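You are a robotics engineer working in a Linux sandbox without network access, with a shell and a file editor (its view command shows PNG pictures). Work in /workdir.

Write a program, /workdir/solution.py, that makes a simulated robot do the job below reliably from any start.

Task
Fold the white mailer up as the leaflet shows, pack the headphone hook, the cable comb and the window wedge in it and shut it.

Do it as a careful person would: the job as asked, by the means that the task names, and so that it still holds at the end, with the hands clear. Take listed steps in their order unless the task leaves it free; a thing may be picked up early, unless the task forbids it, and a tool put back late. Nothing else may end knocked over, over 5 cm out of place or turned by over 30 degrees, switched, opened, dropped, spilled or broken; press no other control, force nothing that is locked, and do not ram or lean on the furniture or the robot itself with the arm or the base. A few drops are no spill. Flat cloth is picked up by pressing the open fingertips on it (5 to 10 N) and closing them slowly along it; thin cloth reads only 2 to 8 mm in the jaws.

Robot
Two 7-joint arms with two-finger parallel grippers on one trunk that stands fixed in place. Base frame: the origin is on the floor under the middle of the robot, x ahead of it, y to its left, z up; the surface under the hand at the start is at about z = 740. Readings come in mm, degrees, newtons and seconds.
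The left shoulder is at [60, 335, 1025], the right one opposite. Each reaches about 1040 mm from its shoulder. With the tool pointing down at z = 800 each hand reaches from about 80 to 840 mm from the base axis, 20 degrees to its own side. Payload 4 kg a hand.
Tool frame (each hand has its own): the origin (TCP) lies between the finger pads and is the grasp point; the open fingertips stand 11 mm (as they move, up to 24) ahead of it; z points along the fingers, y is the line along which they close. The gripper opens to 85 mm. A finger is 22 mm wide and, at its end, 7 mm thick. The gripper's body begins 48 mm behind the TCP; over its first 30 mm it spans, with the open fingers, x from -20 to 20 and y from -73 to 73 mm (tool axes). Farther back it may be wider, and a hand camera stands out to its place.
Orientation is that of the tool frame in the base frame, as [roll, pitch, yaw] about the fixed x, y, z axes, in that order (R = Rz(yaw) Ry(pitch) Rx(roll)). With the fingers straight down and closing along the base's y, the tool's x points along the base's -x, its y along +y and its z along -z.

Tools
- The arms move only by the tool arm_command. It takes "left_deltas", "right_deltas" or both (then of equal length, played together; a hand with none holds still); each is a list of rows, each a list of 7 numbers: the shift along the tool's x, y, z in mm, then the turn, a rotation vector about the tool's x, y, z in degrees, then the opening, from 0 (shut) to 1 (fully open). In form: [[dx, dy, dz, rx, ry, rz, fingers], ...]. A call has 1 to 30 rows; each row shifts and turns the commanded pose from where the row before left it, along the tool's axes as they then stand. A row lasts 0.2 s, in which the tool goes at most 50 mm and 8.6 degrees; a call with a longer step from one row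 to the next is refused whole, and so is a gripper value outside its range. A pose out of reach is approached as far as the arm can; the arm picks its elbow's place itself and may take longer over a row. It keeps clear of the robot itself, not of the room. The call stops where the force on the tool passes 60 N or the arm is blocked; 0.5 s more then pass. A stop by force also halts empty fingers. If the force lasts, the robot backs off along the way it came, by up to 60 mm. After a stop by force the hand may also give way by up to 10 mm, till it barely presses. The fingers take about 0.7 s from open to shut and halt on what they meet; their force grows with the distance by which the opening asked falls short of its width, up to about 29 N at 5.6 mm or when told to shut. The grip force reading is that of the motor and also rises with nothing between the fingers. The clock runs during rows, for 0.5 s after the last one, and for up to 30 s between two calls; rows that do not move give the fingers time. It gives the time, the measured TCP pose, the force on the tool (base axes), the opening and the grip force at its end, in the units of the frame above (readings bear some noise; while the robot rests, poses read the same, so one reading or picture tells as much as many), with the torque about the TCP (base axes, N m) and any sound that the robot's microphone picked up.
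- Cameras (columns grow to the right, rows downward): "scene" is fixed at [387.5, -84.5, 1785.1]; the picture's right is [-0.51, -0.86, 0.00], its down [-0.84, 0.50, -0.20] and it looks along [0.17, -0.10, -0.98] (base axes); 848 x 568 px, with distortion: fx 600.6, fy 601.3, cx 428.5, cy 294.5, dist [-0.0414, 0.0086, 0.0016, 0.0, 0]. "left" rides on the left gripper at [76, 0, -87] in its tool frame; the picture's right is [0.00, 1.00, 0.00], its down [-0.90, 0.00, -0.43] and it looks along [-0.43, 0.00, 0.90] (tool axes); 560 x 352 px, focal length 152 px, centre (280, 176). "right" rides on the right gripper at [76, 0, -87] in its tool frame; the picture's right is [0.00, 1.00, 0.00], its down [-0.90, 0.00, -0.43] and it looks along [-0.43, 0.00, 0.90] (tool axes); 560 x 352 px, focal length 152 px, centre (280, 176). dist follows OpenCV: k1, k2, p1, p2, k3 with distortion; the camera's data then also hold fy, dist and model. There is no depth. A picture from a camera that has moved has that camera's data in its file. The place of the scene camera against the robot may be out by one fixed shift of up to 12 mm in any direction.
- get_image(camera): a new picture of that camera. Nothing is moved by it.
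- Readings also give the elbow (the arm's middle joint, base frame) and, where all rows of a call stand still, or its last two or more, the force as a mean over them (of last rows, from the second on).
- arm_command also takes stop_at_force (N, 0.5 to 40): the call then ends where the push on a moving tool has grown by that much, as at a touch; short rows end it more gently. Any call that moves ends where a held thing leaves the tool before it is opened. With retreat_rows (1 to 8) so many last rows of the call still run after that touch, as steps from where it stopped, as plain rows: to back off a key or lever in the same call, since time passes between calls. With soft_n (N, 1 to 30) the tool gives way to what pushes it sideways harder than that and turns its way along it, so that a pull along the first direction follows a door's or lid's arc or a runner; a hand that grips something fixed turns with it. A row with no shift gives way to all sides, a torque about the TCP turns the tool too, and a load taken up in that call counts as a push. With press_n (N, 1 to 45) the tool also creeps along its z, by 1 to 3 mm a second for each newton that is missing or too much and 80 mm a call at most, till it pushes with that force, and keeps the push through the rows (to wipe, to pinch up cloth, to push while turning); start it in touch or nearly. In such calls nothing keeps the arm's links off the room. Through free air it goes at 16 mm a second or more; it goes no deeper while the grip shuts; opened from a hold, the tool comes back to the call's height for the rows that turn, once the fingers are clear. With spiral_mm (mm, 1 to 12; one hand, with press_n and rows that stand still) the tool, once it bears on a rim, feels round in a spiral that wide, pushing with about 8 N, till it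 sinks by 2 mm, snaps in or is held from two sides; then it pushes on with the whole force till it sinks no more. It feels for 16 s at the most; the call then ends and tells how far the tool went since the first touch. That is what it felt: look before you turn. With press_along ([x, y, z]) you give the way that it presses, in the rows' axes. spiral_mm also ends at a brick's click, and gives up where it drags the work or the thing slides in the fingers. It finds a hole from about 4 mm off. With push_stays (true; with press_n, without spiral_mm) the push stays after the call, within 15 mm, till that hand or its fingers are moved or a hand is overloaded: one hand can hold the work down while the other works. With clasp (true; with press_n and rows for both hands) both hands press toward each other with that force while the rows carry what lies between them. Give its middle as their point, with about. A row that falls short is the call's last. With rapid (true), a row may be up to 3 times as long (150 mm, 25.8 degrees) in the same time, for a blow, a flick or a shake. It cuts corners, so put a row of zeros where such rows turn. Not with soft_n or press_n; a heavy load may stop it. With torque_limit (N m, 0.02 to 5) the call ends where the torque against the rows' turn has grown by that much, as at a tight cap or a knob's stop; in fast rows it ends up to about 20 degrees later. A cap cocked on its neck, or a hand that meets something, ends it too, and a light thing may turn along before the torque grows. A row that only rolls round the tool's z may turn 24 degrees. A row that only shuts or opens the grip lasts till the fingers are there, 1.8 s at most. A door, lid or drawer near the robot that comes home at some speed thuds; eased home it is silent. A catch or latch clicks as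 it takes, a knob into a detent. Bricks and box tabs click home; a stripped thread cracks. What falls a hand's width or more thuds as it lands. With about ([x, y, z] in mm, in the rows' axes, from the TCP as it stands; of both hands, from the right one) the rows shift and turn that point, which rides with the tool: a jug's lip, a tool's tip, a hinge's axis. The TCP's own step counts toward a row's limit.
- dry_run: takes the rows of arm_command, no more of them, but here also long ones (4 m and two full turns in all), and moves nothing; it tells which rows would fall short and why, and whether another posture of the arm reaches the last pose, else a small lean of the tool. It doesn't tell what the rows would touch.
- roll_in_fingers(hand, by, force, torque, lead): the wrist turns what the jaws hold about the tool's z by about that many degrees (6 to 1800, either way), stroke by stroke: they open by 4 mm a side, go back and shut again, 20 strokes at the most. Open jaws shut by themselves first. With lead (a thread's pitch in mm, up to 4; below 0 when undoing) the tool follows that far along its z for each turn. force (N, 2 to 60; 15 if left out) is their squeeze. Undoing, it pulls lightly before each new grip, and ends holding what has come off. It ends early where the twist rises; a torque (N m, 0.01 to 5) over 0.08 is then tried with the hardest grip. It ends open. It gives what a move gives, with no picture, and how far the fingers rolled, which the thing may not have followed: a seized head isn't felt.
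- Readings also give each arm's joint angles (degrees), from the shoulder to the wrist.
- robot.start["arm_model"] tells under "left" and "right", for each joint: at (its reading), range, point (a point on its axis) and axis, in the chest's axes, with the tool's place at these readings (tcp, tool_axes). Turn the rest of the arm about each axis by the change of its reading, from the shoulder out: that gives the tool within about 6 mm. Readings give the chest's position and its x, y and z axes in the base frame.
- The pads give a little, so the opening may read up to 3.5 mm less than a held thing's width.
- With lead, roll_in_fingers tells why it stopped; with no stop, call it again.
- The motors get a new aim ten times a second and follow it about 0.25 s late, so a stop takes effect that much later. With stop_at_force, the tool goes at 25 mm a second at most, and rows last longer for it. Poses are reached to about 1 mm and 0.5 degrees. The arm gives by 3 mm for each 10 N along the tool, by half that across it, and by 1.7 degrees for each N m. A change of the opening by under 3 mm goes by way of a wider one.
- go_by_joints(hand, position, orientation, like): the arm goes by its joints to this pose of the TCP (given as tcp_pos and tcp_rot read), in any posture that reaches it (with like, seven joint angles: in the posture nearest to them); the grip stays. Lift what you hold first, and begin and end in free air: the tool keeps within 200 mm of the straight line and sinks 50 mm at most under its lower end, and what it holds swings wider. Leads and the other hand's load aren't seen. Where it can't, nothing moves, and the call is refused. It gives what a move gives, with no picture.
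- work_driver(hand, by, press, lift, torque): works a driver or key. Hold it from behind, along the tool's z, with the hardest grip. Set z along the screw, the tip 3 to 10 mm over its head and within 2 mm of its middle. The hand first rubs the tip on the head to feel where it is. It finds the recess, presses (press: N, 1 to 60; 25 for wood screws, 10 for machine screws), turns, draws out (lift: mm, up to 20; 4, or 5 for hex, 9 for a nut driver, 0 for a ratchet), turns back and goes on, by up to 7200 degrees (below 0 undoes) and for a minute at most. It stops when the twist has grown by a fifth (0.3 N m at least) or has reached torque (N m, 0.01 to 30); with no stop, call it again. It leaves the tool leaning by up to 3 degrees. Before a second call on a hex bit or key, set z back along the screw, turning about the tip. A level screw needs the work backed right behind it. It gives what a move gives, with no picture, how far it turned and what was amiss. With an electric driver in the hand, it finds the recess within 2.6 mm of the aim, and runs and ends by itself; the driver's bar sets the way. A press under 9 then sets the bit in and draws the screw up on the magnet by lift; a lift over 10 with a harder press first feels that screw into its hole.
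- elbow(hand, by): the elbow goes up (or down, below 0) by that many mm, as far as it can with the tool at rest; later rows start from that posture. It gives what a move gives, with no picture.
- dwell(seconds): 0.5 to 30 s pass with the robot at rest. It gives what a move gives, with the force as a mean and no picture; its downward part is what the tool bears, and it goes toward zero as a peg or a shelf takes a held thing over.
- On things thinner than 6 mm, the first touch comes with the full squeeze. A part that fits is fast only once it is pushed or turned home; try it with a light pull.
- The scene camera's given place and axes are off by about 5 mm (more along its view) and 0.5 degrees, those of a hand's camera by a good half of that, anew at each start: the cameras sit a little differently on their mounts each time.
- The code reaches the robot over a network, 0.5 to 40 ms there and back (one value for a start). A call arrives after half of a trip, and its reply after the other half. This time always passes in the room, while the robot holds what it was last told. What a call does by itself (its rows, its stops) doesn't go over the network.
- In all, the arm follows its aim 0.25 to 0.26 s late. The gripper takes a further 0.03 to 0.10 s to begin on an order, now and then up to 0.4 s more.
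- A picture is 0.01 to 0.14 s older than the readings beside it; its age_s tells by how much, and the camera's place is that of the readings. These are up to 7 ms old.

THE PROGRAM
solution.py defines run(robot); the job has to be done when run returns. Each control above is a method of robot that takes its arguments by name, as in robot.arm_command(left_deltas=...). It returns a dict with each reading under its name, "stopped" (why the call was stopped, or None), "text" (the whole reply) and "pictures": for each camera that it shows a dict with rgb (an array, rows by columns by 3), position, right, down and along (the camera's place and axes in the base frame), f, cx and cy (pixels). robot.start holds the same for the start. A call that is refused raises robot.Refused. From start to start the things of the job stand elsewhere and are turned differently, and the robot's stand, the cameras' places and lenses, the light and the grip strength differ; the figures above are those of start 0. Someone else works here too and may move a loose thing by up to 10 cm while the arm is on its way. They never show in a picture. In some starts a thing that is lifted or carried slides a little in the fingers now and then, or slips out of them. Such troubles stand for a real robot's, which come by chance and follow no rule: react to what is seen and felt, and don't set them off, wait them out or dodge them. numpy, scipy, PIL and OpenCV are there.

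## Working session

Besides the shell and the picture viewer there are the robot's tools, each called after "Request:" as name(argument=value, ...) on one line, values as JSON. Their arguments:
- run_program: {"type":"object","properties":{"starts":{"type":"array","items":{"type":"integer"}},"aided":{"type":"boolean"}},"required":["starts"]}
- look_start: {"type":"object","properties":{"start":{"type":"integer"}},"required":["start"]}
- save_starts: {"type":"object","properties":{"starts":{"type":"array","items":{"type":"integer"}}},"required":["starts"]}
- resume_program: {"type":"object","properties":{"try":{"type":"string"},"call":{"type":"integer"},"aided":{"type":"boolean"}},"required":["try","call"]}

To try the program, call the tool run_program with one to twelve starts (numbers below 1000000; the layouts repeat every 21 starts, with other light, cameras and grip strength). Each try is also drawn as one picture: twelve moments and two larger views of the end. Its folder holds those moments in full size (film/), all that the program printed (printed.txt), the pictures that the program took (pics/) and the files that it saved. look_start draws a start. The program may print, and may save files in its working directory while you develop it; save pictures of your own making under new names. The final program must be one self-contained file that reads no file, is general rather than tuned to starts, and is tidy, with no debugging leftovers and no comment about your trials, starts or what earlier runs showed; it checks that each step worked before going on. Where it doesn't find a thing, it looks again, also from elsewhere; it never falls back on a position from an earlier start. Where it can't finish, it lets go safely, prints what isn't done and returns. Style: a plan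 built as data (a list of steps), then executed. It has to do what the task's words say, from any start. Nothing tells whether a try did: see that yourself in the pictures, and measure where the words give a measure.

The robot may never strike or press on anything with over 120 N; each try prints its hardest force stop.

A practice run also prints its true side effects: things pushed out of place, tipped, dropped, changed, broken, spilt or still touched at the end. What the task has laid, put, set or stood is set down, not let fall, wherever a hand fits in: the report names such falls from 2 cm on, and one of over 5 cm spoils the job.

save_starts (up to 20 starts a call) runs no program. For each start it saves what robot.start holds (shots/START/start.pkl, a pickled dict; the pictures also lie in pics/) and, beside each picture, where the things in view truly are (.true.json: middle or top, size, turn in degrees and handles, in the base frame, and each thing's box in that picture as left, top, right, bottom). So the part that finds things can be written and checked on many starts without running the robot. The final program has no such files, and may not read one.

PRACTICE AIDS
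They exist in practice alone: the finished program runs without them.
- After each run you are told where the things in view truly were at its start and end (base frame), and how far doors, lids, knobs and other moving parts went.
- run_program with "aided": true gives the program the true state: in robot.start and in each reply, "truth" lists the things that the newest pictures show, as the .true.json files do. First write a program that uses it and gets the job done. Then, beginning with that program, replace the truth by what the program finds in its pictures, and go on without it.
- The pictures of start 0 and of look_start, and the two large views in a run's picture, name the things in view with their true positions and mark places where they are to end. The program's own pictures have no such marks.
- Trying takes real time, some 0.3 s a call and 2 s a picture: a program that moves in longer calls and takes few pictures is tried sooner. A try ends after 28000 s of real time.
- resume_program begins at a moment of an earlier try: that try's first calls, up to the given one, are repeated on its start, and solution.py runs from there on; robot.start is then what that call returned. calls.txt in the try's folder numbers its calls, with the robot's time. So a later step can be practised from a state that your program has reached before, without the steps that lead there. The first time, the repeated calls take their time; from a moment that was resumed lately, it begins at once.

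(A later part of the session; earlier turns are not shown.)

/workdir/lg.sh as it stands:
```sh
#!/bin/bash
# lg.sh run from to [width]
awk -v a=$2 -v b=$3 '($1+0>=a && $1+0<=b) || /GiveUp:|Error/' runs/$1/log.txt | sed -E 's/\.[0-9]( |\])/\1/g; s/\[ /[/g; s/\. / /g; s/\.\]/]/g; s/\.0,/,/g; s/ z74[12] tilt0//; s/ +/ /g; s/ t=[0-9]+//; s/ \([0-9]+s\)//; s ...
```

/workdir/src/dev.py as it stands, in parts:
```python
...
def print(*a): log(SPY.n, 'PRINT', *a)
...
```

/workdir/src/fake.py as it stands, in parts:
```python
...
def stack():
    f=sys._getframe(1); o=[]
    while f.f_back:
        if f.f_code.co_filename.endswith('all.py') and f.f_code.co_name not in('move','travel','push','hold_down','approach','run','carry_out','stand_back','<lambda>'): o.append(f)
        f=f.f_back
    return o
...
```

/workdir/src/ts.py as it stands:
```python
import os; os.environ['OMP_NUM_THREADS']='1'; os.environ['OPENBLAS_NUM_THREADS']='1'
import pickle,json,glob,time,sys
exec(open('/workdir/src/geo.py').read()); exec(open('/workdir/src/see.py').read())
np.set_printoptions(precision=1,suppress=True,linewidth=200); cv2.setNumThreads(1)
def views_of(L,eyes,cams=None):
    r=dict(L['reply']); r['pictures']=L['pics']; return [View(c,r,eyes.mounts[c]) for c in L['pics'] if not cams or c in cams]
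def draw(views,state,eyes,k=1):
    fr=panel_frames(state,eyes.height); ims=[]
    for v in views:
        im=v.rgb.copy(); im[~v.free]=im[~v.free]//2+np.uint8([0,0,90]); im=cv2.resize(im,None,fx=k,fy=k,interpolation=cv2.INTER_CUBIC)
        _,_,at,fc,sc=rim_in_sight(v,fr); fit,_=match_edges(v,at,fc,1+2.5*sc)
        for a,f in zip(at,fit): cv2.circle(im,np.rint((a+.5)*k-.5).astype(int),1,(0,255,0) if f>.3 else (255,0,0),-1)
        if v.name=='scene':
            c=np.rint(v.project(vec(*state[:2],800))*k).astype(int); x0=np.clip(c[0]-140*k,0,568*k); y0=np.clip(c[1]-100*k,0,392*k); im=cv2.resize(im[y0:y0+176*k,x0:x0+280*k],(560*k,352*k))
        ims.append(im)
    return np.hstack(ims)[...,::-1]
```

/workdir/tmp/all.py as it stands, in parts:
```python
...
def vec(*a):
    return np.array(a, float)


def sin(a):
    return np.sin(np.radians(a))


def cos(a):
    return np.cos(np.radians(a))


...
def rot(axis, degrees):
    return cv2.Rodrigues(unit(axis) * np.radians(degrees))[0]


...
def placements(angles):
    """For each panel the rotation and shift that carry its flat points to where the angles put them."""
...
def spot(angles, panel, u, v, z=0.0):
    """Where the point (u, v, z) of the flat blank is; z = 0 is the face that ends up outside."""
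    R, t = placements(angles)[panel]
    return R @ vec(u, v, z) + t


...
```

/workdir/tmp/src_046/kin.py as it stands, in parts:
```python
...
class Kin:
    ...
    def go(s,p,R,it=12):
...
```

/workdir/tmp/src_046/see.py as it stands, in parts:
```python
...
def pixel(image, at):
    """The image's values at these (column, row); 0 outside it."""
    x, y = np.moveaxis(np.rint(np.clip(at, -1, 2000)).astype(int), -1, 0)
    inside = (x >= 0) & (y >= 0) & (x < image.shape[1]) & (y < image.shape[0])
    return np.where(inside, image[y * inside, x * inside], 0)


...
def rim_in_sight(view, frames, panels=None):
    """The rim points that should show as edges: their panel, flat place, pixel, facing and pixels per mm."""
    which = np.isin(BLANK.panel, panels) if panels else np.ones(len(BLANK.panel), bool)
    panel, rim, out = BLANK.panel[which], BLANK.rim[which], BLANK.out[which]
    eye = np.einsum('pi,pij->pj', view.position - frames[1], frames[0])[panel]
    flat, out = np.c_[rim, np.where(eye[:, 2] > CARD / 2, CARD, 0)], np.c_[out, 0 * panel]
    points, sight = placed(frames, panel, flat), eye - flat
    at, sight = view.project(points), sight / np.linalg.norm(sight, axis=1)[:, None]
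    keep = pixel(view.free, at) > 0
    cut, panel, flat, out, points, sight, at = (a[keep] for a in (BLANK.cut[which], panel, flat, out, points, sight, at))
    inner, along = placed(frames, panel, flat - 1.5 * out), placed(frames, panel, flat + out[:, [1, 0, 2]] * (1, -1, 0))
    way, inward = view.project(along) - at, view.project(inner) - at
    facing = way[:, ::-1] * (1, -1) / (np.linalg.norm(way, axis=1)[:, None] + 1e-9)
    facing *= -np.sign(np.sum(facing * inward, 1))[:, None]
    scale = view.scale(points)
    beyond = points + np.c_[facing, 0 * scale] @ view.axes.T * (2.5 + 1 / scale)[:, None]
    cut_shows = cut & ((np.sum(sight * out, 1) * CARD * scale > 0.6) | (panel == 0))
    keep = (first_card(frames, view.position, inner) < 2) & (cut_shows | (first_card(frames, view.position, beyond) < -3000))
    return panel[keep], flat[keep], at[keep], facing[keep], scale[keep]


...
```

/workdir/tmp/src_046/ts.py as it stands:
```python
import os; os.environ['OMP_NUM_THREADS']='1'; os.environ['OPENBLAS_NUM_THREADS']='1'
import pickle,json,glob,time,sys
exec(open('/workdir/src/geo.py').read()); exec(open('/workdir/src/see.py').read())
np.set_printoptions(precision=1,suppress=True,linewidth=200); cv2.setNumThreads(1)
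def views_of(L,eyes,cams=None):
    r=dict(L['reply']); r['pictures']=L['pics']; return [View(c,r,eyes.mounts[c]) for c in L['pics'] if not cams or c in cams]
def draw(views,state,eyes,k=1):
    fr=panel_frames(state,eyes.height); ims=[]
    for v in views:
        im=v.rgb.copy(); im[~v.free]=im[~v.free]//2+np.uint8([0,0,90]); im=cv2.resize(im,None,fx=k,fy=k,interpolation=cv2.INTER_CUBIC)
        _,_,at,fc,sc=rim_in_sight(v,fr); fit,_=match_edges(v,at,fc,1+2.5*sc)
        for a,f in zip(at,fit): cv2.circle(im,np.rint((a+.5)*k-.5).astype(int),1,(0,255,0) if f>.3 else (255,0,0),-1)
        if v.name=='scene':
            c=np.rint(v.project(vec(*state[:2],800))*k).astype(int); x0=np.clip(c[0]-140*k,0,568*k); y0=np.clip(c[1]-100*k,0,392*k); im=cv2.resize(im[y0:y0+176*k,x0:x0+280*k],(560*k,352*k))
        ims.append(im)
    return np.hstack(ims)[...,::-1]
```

```bash
cd /workdir/src; cp -r /workdir/src /workdir/tmp/src_047; python3 - <<'E'
s=open('see.py').read()
s=s.replace("""    keep = pixel(view.free, at) > 0
    cut, panel""","""    keep = (pixel(view.free, at) > 0) & (abs(sight[:, 2]) > 0.17)
    cut, panel""")
open('see.py','w').write(s)
E
F=1 python3 t3.py 047
```

```text
    047_start10:173 fold_back F=87?
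    047_start10:185 make_room F=82?
    047_start10:208 fold_ears F=86?
    047_start10:231 fold_ears F=68?
    047_start10:256 lean_side F=81?
    047_start12:157 fold_back F=85?
    047_start12:169 make_room F=86?
    047_start12:192 fold_ears F=87?
    047_start12:215 fold_ears F=89?
    047_start12:240 lean_side F=81?
047_start12:269 leave_inner inner R=29/57  q0.56
047_start12:432 carry_out lid=11/34 tuck=-2/28 [-23.8  24.1 -33.2] q0.01
047_start12:437 carry_out lid=20/42 tuck=-2/14 [-29.   25.6 -32.8] q0.01
047_start12:442 carry_out lid=16/45 tuck=-10/6 [-32.7  26.9 -42.1] q0.01
047_start17:138 carry_out [-6.8  1.5  0.4] q0.37
    047_start17:177 fold_back F=85?
047_start17:200 slide [2.6 0.6 0.8] q0.59
    047_start17:205 make_room F=62?
    047_start5:158 fold_back F=84?
    047_start5:170 make_room F=86?
    047_start5:193 fold_ears F=70?
    047_start5:216 fold_ears F=69?
    047_start5:241 lean_side F=88?
047_start5:270 leave_inner inner R=26/54  q0.59
    047_start8:268 fold_back F=69?
    047_start8:280 make_room F=91?
    047_start8:303 fold_ears F=72?
    047_start8:326 fold_ears F=71?
    047_start8:351 lean_side F=87?
047_start8:380 leave_inner inner R=27/53  q0.61
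047_start8:537 carry_out back=97/88 lid=7/15 tuck=2/71 [-12.3  15.6 -15.1] q0.03
047_start8:542 carry_out lid=10/16 tuck=8/70 [-10.9  14.  -16.4] q0.03
047_start8:547 carry_out back=95/89 tuck=2/72 [ -4.   27.9 -14.5] q0.01
047_start9:117 fold_front front=90/79  q0.59
    047_start9:156 fold_back F=88?
    047_start9:191 fold_ears F=72?
047_start9:214 fold_ears front=87/70  q0.61
221 looks 18 bad; q [ 3. 38. 63.]
```

```bash
cd /workdir; cp tmp/src_047/see.py src/see.py; for s in 9 5 12 8 10; do ./lg.sh 047_start$s 230 400 150 | grep -E "right_back|LOOK leave_inner|half down|LOOK close_side|LOOK hold_side"; done; ./lg.sh 047_start9 214 262 190
```

```text
288 PEEK half down F=90 B=73 oL=44 oR=89 tR=47 iR=88 | err[1 0 -0]
294 LOOK leave_inner B=75 L=-7 oR=48? tR=59? iR=25? wR=16? oL=44 | [553 -2 -91] q0.55 err[0 0 -0]
295 right_back_w |+ [175 151 104] e[-0 0 0] F[-0 0 0] g0
296 right_back_w |+ [68 153 55] e[2 2 -3] F[0 -0 0] g0
297 right_back_w |+ [69 60 108] e[3 1 -0] F[2 3 -0] g0
298 right_back_w |+ [214 -75 170] e[-0 -0 0] F[-0 0 0] g0
301 LOOK right_back_wall B=86 oR=47? tR=59? iR=26? wR=16? oL=44 | [554 -3 -91] q0.53 err[1 -0 0]
307 PEEK half down F=90 B=84 oL=44 oR=86 tR=54 iR=84 wR=16 | err[1 -0 -0]
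324 LOOK close_side B=86? oR=88 wR=16 oL=44 | [553 -2 -91] q0.60 err[0 0 0]
331 LOOK hold_side B=84 wR=16 oL=44? | [567 -1 -92] q0.63 err[1 0 -0] z743 tilt2
342 PEEK half down oL=90 tL=94 iL=42 oR=90 tR=90 iR=91 wR=14 | err[1 0 0] z743 tilt2
359 LOOK close_side B=85? wR=13 oL=88 | [567 -2 -91] q0.51 err[1 -0 -0]
264 PEEK half down F=90 B=71 oL=42 oR=89 tR=40 iR=94 | err[1 0 0]
270 LOOK leave_inner B=72 L=-9? feR=85/89 oR=48? tR=59? iR=27/54 oL=43 wL=16 | [554 -16 -89] q0.50 err[0 0 0]
271 right_back_w |+ [176 151 104] e[-0 1 0] F[0 -1 0] g0
272 right_back_w |+ [65 152 60] e[-0 2 1] F[0 0 -0] g0
273 right_back_w |+ [67 58 108] e[1 -0 0] F[1 2 -0] g0
274 right_back_w |+ [213 -75 170] e[-1 -1 0] F[-0 -1 -0] g0
277 LOOK right_back_wall B=90 feR=85/89 oR=48? tR=59? iR=27? oL=42 wL=15 | [554 -17 -90] q0.51 err[0 0 -0]
283 PEEK half down F=90 B=88 oL=42 oR=86 tR=52 iR=89 | err[-0 -0 -0]
300 LOOK close_side B=89? oR=88 oL=42 wL=16 | [554 -18 -90] q0.67 err[0 0 -0]
307 LOOK hold_side B=89 oL=40? wL=15? | [572 -18 -90] q0.71 err[0 0 0]
318 PEEK half down oL=90 tL=92 iL=41 wL=93 oR=90 tR=90 iR=90 | err[1 -0 -0]
335 LOOK close_side B=86? L=-3? oL=89 wL=16/88 | [572 -18 -90] q0.48 err[0 0 -0]
263 PEEK half down F=90 B=70 oL=44 oR=90 tR=37 iR=100 | err[0 -0 0]
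269 LOOK leave_inner B=72 L=-8? oR=49 tR=59? iR=29/57 oL=44 wL=15 | [554 -17 -91] q0.53 err[0 -0 0]
270 right_back_w |+ [177 151 104] e[1 0 0] F[0 0 0] g0
271 right_back_w |+ [66 150 56] e[0 -0 -2] F[-0 0 0] g0
272 right_back_w |+ [66 58 109 ] e[0 -0 0] F[0 1 0] g0
273 right_back_w |+ [214 -75 172] e[-0 -0 2] F[0 -1 0] g0
276 LOOK right_back_wall B=89 oR=48? tR=59? iR=29/57 oL=44 wL=15 | [554 -17 -91] q0.50 err[0 0 0]
282 PEEK half down F=90 B=86 oL=44 oR=86 tR=47 iR=93 | err[0 -0 0]
301 LOOK close_side B=87? oR=89 oL=44 wL=16 | [554 -17 -91] q0.60 err[-0 0 0]
308 LOOK hold_side B=86 oL=43? wL=16? | [566 -17 -92 ] q0.72 err[0 -0 0 ]
319 PEEK half down F=90 oL=90 tL=98 iL=36 wL=14 oR=90 tR=92 iR=88 | err[0 -0 0 ]
336 LOOK close_side B=87? oL=89 wL=15 | [566 -17 -91] q0.56 err[1 0 0]
374 PEEK half down F=90 B=72 oL=42 oR=88 tR=42 iR=93 | err[0 -0 -0]
380 LOOK leave_inner B=74 L=-11? oR=48 tR=59? iR=27/53 oL=42 wL=14 | [557 -3 -90] q0.55 err[0 0 0]
381 right_back_w |+ [176 151 103] e[0 0 -0] F[-1 -0 0 ] g0
382 right_back_w |+ [66 150 58 ] e[0 -0 -0] F[-0 0 -0] g0
383 right_back_w |+ [67 58 109] e[1 -0 0] F[1 2 -0] g0
384 right_back_w |+ [215 -76 170] e[-0 -1 0] F[-0 -0 1] g0
387 LOOK right_back_wall B=91 oR=47? tR=58? iR=27? oL=41 wL=14 | [557 -3 -90] q0.57 err[0 0 0]
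393 PEEK half down F=90 B=89 oL=42 oR=86 tR=52 iR=87 | err[0 -0 0]
279 PEEK half down F=90 B=72 oL=44 oR=90 tR=40 iR=94 | err[-0 -0 -0]
285 LOOK leave_inner B=73 oR=48 tR=59? iR=26? oL=44 wL=-43? | [554 -17 -91] q0.51 err[-0 0 -0]
286 right_back_w |+ [175 150 102] e[-0 -0 -1] F[0 -0 0] g0
287 right_back_w |+ [66 149 59] e[0 -0 0] F[0 -0 0] g0
288 right_back_w |+ [67 59 108] e[1 0 0] F[0 2 -0] g0
289 right_back_w |+ [214 -74 170] e[-0 0 0] F[-0 0 -0] g0
292 LOOK right_back_wall B=88 oR=48? tR=59? iR=27? oL=44 wL=-42 | [553 -18 -92 ] q0.52 err[-0 0 0 ]
298 PEEK half down F=90 B=88 oL=44 oR=86 tR=51 iR=90 | err[-0 -0 0 ]
315 LOOK close_side B=88? oR=88 oL=44 wL=-42 | [553 -19 -92] q0.68 err[-0 0 -0]
322 LOOK hold_side B=88 oL=43? wL=-42? | [572 -21 -92 ] q0.68 err[-0 0 -0 ]
333 PEEK half down oL=89 tL=98 iL=36 oR=90 tR=91 iR=89 | err[0 -0 0]
350 LOOK close_side B=88? oL=88 wL=-41 | [572 -21 -91] q0.60 err[0 -0 0]
214 LOOK fold_ears F=69 B=64? L=-5? wR=15 feL=92 beL=87 | [553 15 -90] q0.59 err[0 0 0]
214 STEP raise the left wall
215 grip_front |+ [44 -73 99] e[2 -0 -0] F[0 0 -0] g46 |- [-215 -72 170] e[-0 2 0] F[0 -0 -0] g0
216 grip_front |+ [40 -75 25] e[-1 -2 -0] F[0 -0 -0] g46
217 grip_front |+ [40 -58 25] e[-1 -1 -0] F[-1 0 2 ] g3
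220 LOOK slide B=67 L=-7 wR=15 | [552 14 -90] q0.60 err[0 -0 0]
221 hold_front |+ [39 -57 21] e[-1 -2 0] F[-0 1 3] g3
222 raise_side |- [-272 -5 100] e[3 -0 0] F[0 -0 0] g0
223 raise_side |+ [38 -58 24] e[-2 -2 -1] F[0 -0 -0] g3
224 raise_side |+ [46 -57 50] e[-1 -1 -0] F[-0 -0 0] g3 |- [-260 -3 15] e[1 1 0] F[-0 1 0] g0
226 PEEK tilted F=77 B=68 wR=16 | err[2 6 -0] z758 tilt14
227 raise_side |- [-203 -4 16] e[0 1 0] F[0 0 -0] g0
228 raise_side |+ [38 -56 23 ] e[-1 -1 2 ] F[-0 0 1] g3 |- [-205 0 23] e[0 0 -0] F[-0 -0 0] g0
229 raise_side |- [-86 0 113] e[0 0 -0] F[-0 0 0] g0
232 LOOK raise_side B=71 L=-8? wR=16? tL=7/1 iL=7/1 | [552 -1 -91 ] q0.57 err[0 1 -0 ]
232 PRINT raise the left wall: the outer L panel stands at only -3 degrees
233 draw_out |+ [57 -57 84] e[0 0 -1] F[-0 -0 -0] g31
234 draw_out |+ [56 -55 129] e[-0 1 -0] F[-0 0 0] g31
235 draw_out |- [-160 1 157] e[-1 1 3] F[-0 0 1] g28
236 draw_out |- [-159 0 156] e[0 0 -1] F[-0 -0 -0] g28
237 stand_back |+ [213 -75 169] e[-1 -0 -0] F[0 0 -0] g0 |- [-217 -77 168] e[-2 -2 -1] F[0 0 0] g0
240 LOOK carry_out F=88/80 B=71? L=-7? wR=16 oL=-3/1 tL=6/1 iL=6/1 | [552 -1 -91] q0.55 err[0 0 -0]
241 grip_front |+ [43 -55 99] e[1 2 -0] F[-0 -0 -0] g46 |- [-213 -76 168] e[1 -1 -1 ] F[-0 -0 -0] g0
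242 grip_front |+ [41 -58 25] e[-0 -0 -1 ] F[-0 0 -0] g46
243 grip_front |+ [41 -57 24] e[-0 -0 -1] F[0 -0 0] g3
246 LOOK slide B=72 L=-8 wR=16 oL=-3 tL=5? iL=5/1 | [552 -2 -91] q0.58 err[0 0 -0]
247 hold_front |+ [40 -57 23] e[-0 -1 2] F[0 -1 7] g3
248 raise_side |- [-274 -3 98] e[0 1 -1] F[-0 -0 -1] g0
249 raise_side |+ [40 -58 24] e[-0 -2 -1] F[-1 -0 0] g3
250 raise_side |+ [50 -57 56] e[-0 -1 -1] F[-0 -0 0] g3 |- [-260 -5 15] e[1 -0 0] F[0 -0 0] g0
252 PEEK tilted F=78 B=71 oR=5 wR=16 | err[2 5 -0] z769 tilt14
253 raise_side |- [-203 -5 15] e[0 -0 -0] F[0 0 0 ] g0
254 raise_side |+ [39 -56 22] e[-1 -0 1] F[1 -1 5] g3 |- [-204 -0 23] e[1 -0 -0] F[-0 -0 -0] g0
255 raise_side |- [-88 -0 113] e[-1 -0 -0] F[-0 0 1] g0
258 LOOK raise_side B=74 L=-8? wR=16? oL=96/90 tL=6 iL=6 | [553 -1 -91] q0.46 err[1 0 0]
259 lean_side |- [-187 -0 62] e[0 -0 -2] F[-0 0 0] g0
260 lean_side |- [-213 -75 169] e[1 -0 -0] F[-0 -0 -0] g0
261 release_fron |+ [73 -56 89] e[-1 0 -2] F[0 0 -0] g36
262 stand_back |+ [215 -75 170] e[0 -0 0] F[1 0 -0] g0 |- [-214 -75 169] e[0 -0 -0] F[-0 -0 0] g0
```

```bash
cd /workdir/src; cat > t4.py <<'E'
from kin import *
np.set_printoptions(precision=0,suppress=True,linewidth=200)
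st=pickle.load(open('../shots/9/start.pkl','rb'))
O=vec(566,-18,740); A=rot(Z,-90); s=1
def on_tuck(lid,tuck,flip,ang=25):
    angles={'back':88,'lid':lid,'tuck':tuck}
    x,z=flip*vec(-s*sin(ang),cos(ang),0),vec(-s*cos(ang),-sin(ang),0)
    axes=A@placements(angles)['tuck'][0]@np.stack([x,np.cross(z,x),z],1)
    return O+A@spot(angles,'tuck',s*54,257,1.5)-axes@Z*24,axes
k=Kin(st,'right'); rng=np.random.default_rng(0)
for flip in (1,-1):
  for t in (0,57,114):
    p,R=on_tuck(-4-11*(t>100),t,flip); sols=[]
    for i in range(150):
        k.q=np.array([-40,33,-63,108,25,43,100.])+rng.normal(0,1,7)*[25,30,30,5,60,15,110]; k.q=np.clip(k.q,*k.rng.T); e=k.go(p,R,40)
        if e[0]<1 and e[1]<1 and k.q[1]>0 and k.q[2]<0: sols.append(np.r_[k.q,k.P[3]])
    sols=np.array(sols); sols=sols[np.argsort(-sols[:,-1])]
    print(flip,t,'wrist',p-308*R[:,2])
    for z in (1380,1250,1100,950):
        for sg in (1,-1):
            c=sols[sols[:,5]*sg>0]
            if len(c): j=c[np.argmin(abs(c[:,-1]-z))]; print('   ',j,end='')
        print()
E
python3 t4.py
```

```text
1 0 wrist [ 654. -373. 1081.]
    [  -8.   55.   -8.   72.  -61.   77.  118.  400. -384. 1267.]    [ -12.   56.  -15.   72.  124.  -74.  -64.  399. -405. 1263.]
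    [ -17.   58.  -27.   71.  -46.   68.  111.  397. -442. 1250.]    [ -18.   58.  -28.   71.  135.  -68.  -70.  397. -445. 1249.]
    [ -33.   81.  -82.   70.   15.   58.   72.  403. -563. 1099.]    [ -32.   77.  -75.   71. -174.  -57. -102.  401. -555. 1128.]
    [ -29.   99. -116.   71.   56.   72.   49.  417. -544.  963.]    [ -32.   77.  -75.   71. -174.  -57. -102.  401. -555. 1128.]
1 57 wrist [ 505. -373. 1019.]
    [ -18.   50.  -19.  106.  -90.   57. -151.  365. -436. 1295.]    [  -7.   48.   -2.  107.   84.  -69.   28.  371. -374. 1305.]
    [ -29.   55.  -36.  106.  -83.   44. -152.  358. -502. 1267.]    [ -34.   60.  -46.  106.  103.  -36.   26.  354. -539. 1241.]
    [ -45.   81.  -76.  105.   -6.   12.  148.  343. -632. 1099.]    [ -45.   81.  -76.  105.  175.  -12.  -33.  343. -632. 1099.]
    [ -46.  100.  -98.  105.   73.   28.   79.  341. -636.  957.]    [ -45.   81.  -76.  105.  175.  -12.  -33.  343. -632. 1099.]
1 114 wrist [ 489. -373.  888.]
    [ -21.   69.  -22.  105. -100.   71.  -87.  423. -479. 1177.]    [ -18.   68.  -18.  105.   78.  -75.   92.  428. -457. 1186.]
    [ -21.   69.  -22.  105. -100.   71.  -87.  423. -479. 1177.]    [ -18.   68.  -18.  105.   78.  -75.   92.  428. -457. 1186.]
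    [ -37.   81.  -48.  105.  -88.   46.  -85.  387. -585. 1099.]    [ -36.   79.  -46.  105.   91.  -48.   95.  390. -578. 1107.]
    [ -47.  102.  -74.  104.  -55.   16. -103.  333. -641.  947.]    [ -46.   97.  -69.  104.  113.  -21.   86.  344. -638.  980.]
-1 0 wrist [ 654. -373. 1081.]
    [  -5.   55.   -1.   72.  -65.   81.  -61.  401. -363. 1269.]    [ -20.   59.  -33.   71.  138.  -66.  108.  397. -458. 1242.]
    [ -17.   58.  -26.   71.  -47.   68.  -69.  397. -440. 1251.]    [ -20.   59.  -33.   71.  138.  -66.  108.  397. -458. 1242.]
    [ -33.   80.  -81.   70.   15.   57. -107.  403. -562. 1101.]    [ -33.   82.  -83.   70. -163.  -58.   71.  403. -564. 1093.]
    [ -33.   84.  -87.   70.   23.   59. -112.  405. -566. 1077.]    [ -33.   82.  -83.   70. -163.  -58.   71.  403. -564. 1093.]
-1 57 wrist [ 505. -373. 1019.]
    [ -27.   54.  -32.  106.  -85.   47.   28.  360. -487. 1275.]    [ -44.   76.  -70.  105.  144.  -14.  175.  345. -620. 1134.]
    [ -32.   58.  -42.  106.  -80.   39.   27.  356. -525. 1252.]    [ -44.   76.  -70.  105.  144.  -14.  175.  345. -620. 1134.]
    [ -45.   80.  -76.  105.   -8.   12.  -31.  343. -632. 1101.]    [ -45.   81.  -76.  105.  174.  -12.  147.  343. -632. 1100.]
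    [ -46.   95.  -92.  105.   63.   22.  -94.  341. -642.  997.]    [ -46.   97.  -94.  105. -113.  -24.   83.  341. -640.  982.]
-1 114 wrist [ 489. -373.  888.]
    [ -15.   67.  -14.  105. -104.   79.   91.  431. -438. 1191.]    [ -41.   86.  -56.  104.   97.  -37.  -86.  372. -611. 1060.]
    [ -15.   67.  -14.  105. -104.   79.   91.  431. -438. 1191.]    [ -41.   86.  -56.  104.   97.  -37.  -86.  372. -611. 1060.]
    [ -37.   81.  -49.  105.  -88.   45.   95.  385. -588. 1094.]    [ -41.   86.  -56.  104.   97.  -37.  -86.  372. -611. 1060.]
    [ -47.  100.  -73.  104.  -59.   17.   81.  336. -641.  956.]    [ -44.   92.  -63.  104.  104.  -28.  -88.  356. -629. 1017.]
```

```bash
cd /workdir; python3 - <<'E'
import json,glob,pickle,numpy as np
for i in range(21):
    th={}
    for c in ('scene','left','right'):
        for t in json.load(open(f'shots/{i}/pics/000_{c}.true.json'))['things']: th[t['name']]=t
    m=th['white mailer']; o=[(n,t) for n,t in th.items() if 'mailer' not in n and n not in ('headphone hook','cable comb','window wedge')]
    print(i,m['centre'][:2],m['yaw'],[(n[:8],t.get('centre'),t.get('size'),t.get('yaw'),t.get('tilt')) for n,t in o if 'leaf' in n or 'sheet' in n] )
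print([n for n,t in o])
g=[]
for f in sorted(glob.glob('runs/047*/look*.pkl')):
    d=pickle.load(open(f,'rb'))
    if d['label'] in ('slide','tuck over'): g.append((f[14:-4].replace('/look',':'),d['reply']['left_gripper_width'],d['reply']['right_gripper_width']))
print(g)
E
```

```text
0 [510.0, -74.0] -65.0 []
1 [551.0, 77.0] -78.0 []
2 [507.0, -36.0] -88.0 []
3 [442.0, -50.0] -81.0 []
4 [561.0, 2.0] -64.0 []
5 [557.0, -41.0] -62.0 []
6 [472.0, -72.0] -72.0 []
7 [556.0, -2.0] -102.0 []
8 [634.0, 8.0] 74.0 []
9 [506.0, 53.0] -90.0 []
10 [498.0, -157.0] -75.0 []
11 [584.0, -64.0] -64.0 []
12 [428.0, -5.0] -81.0 []
13 [495.0, 50.0] -108.0 []
14 [574.0, -22.0] -93.0 []
15 [564.0, -50.0] -69.0 []
16 [553.0, 5.0] -92.0 []
17 [576.0, -19.0] -107.0 []
18 [492.0, 4.0] -85.0 []
19 [447.0, 56.0] -86.0 []
20 [552.0, -50.0] -63.0 []
[]
[('10:123', 0.2, 3.3), ('10:180', 0.0, 2.6), ('10:237', 0.2, 3.0), ('10:262', 2.9, 0.1), ('10:439', 0.0, 3.1), ('12:125', 0.0, 2.6), ('12:164', 0.0, 2.9), ('12:221', 0.0, 2.6), ('12:246', 2.7, 0.0), ('17:107', 2.7, 0.1), ('17:145', 0.1, 0.0), ('17:200', 0.1, 0.2), ('5:108', 0.1, 3.0), ('5:165', 0.0, 3.0), ('5:222', 0.0, 3.3), ('5:247', 2.7, 0.0), ('5:424', 0.0, 2.9), ('8:218', 0.0, 2.7), ('8:275', 0.1, 2.6), ('8:332', 0.3, 2.9), ('8:357', 2.9, 0.1), ('9:124', 2.9, 0.1), ('9:163', 0.0, 2.7), ('9:220', 0.0, 3.0), ('9:246', 0.0, 3.1), ('9:271', 2.5, 0.0), ('9:456', 0.0, 3.2)]
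```

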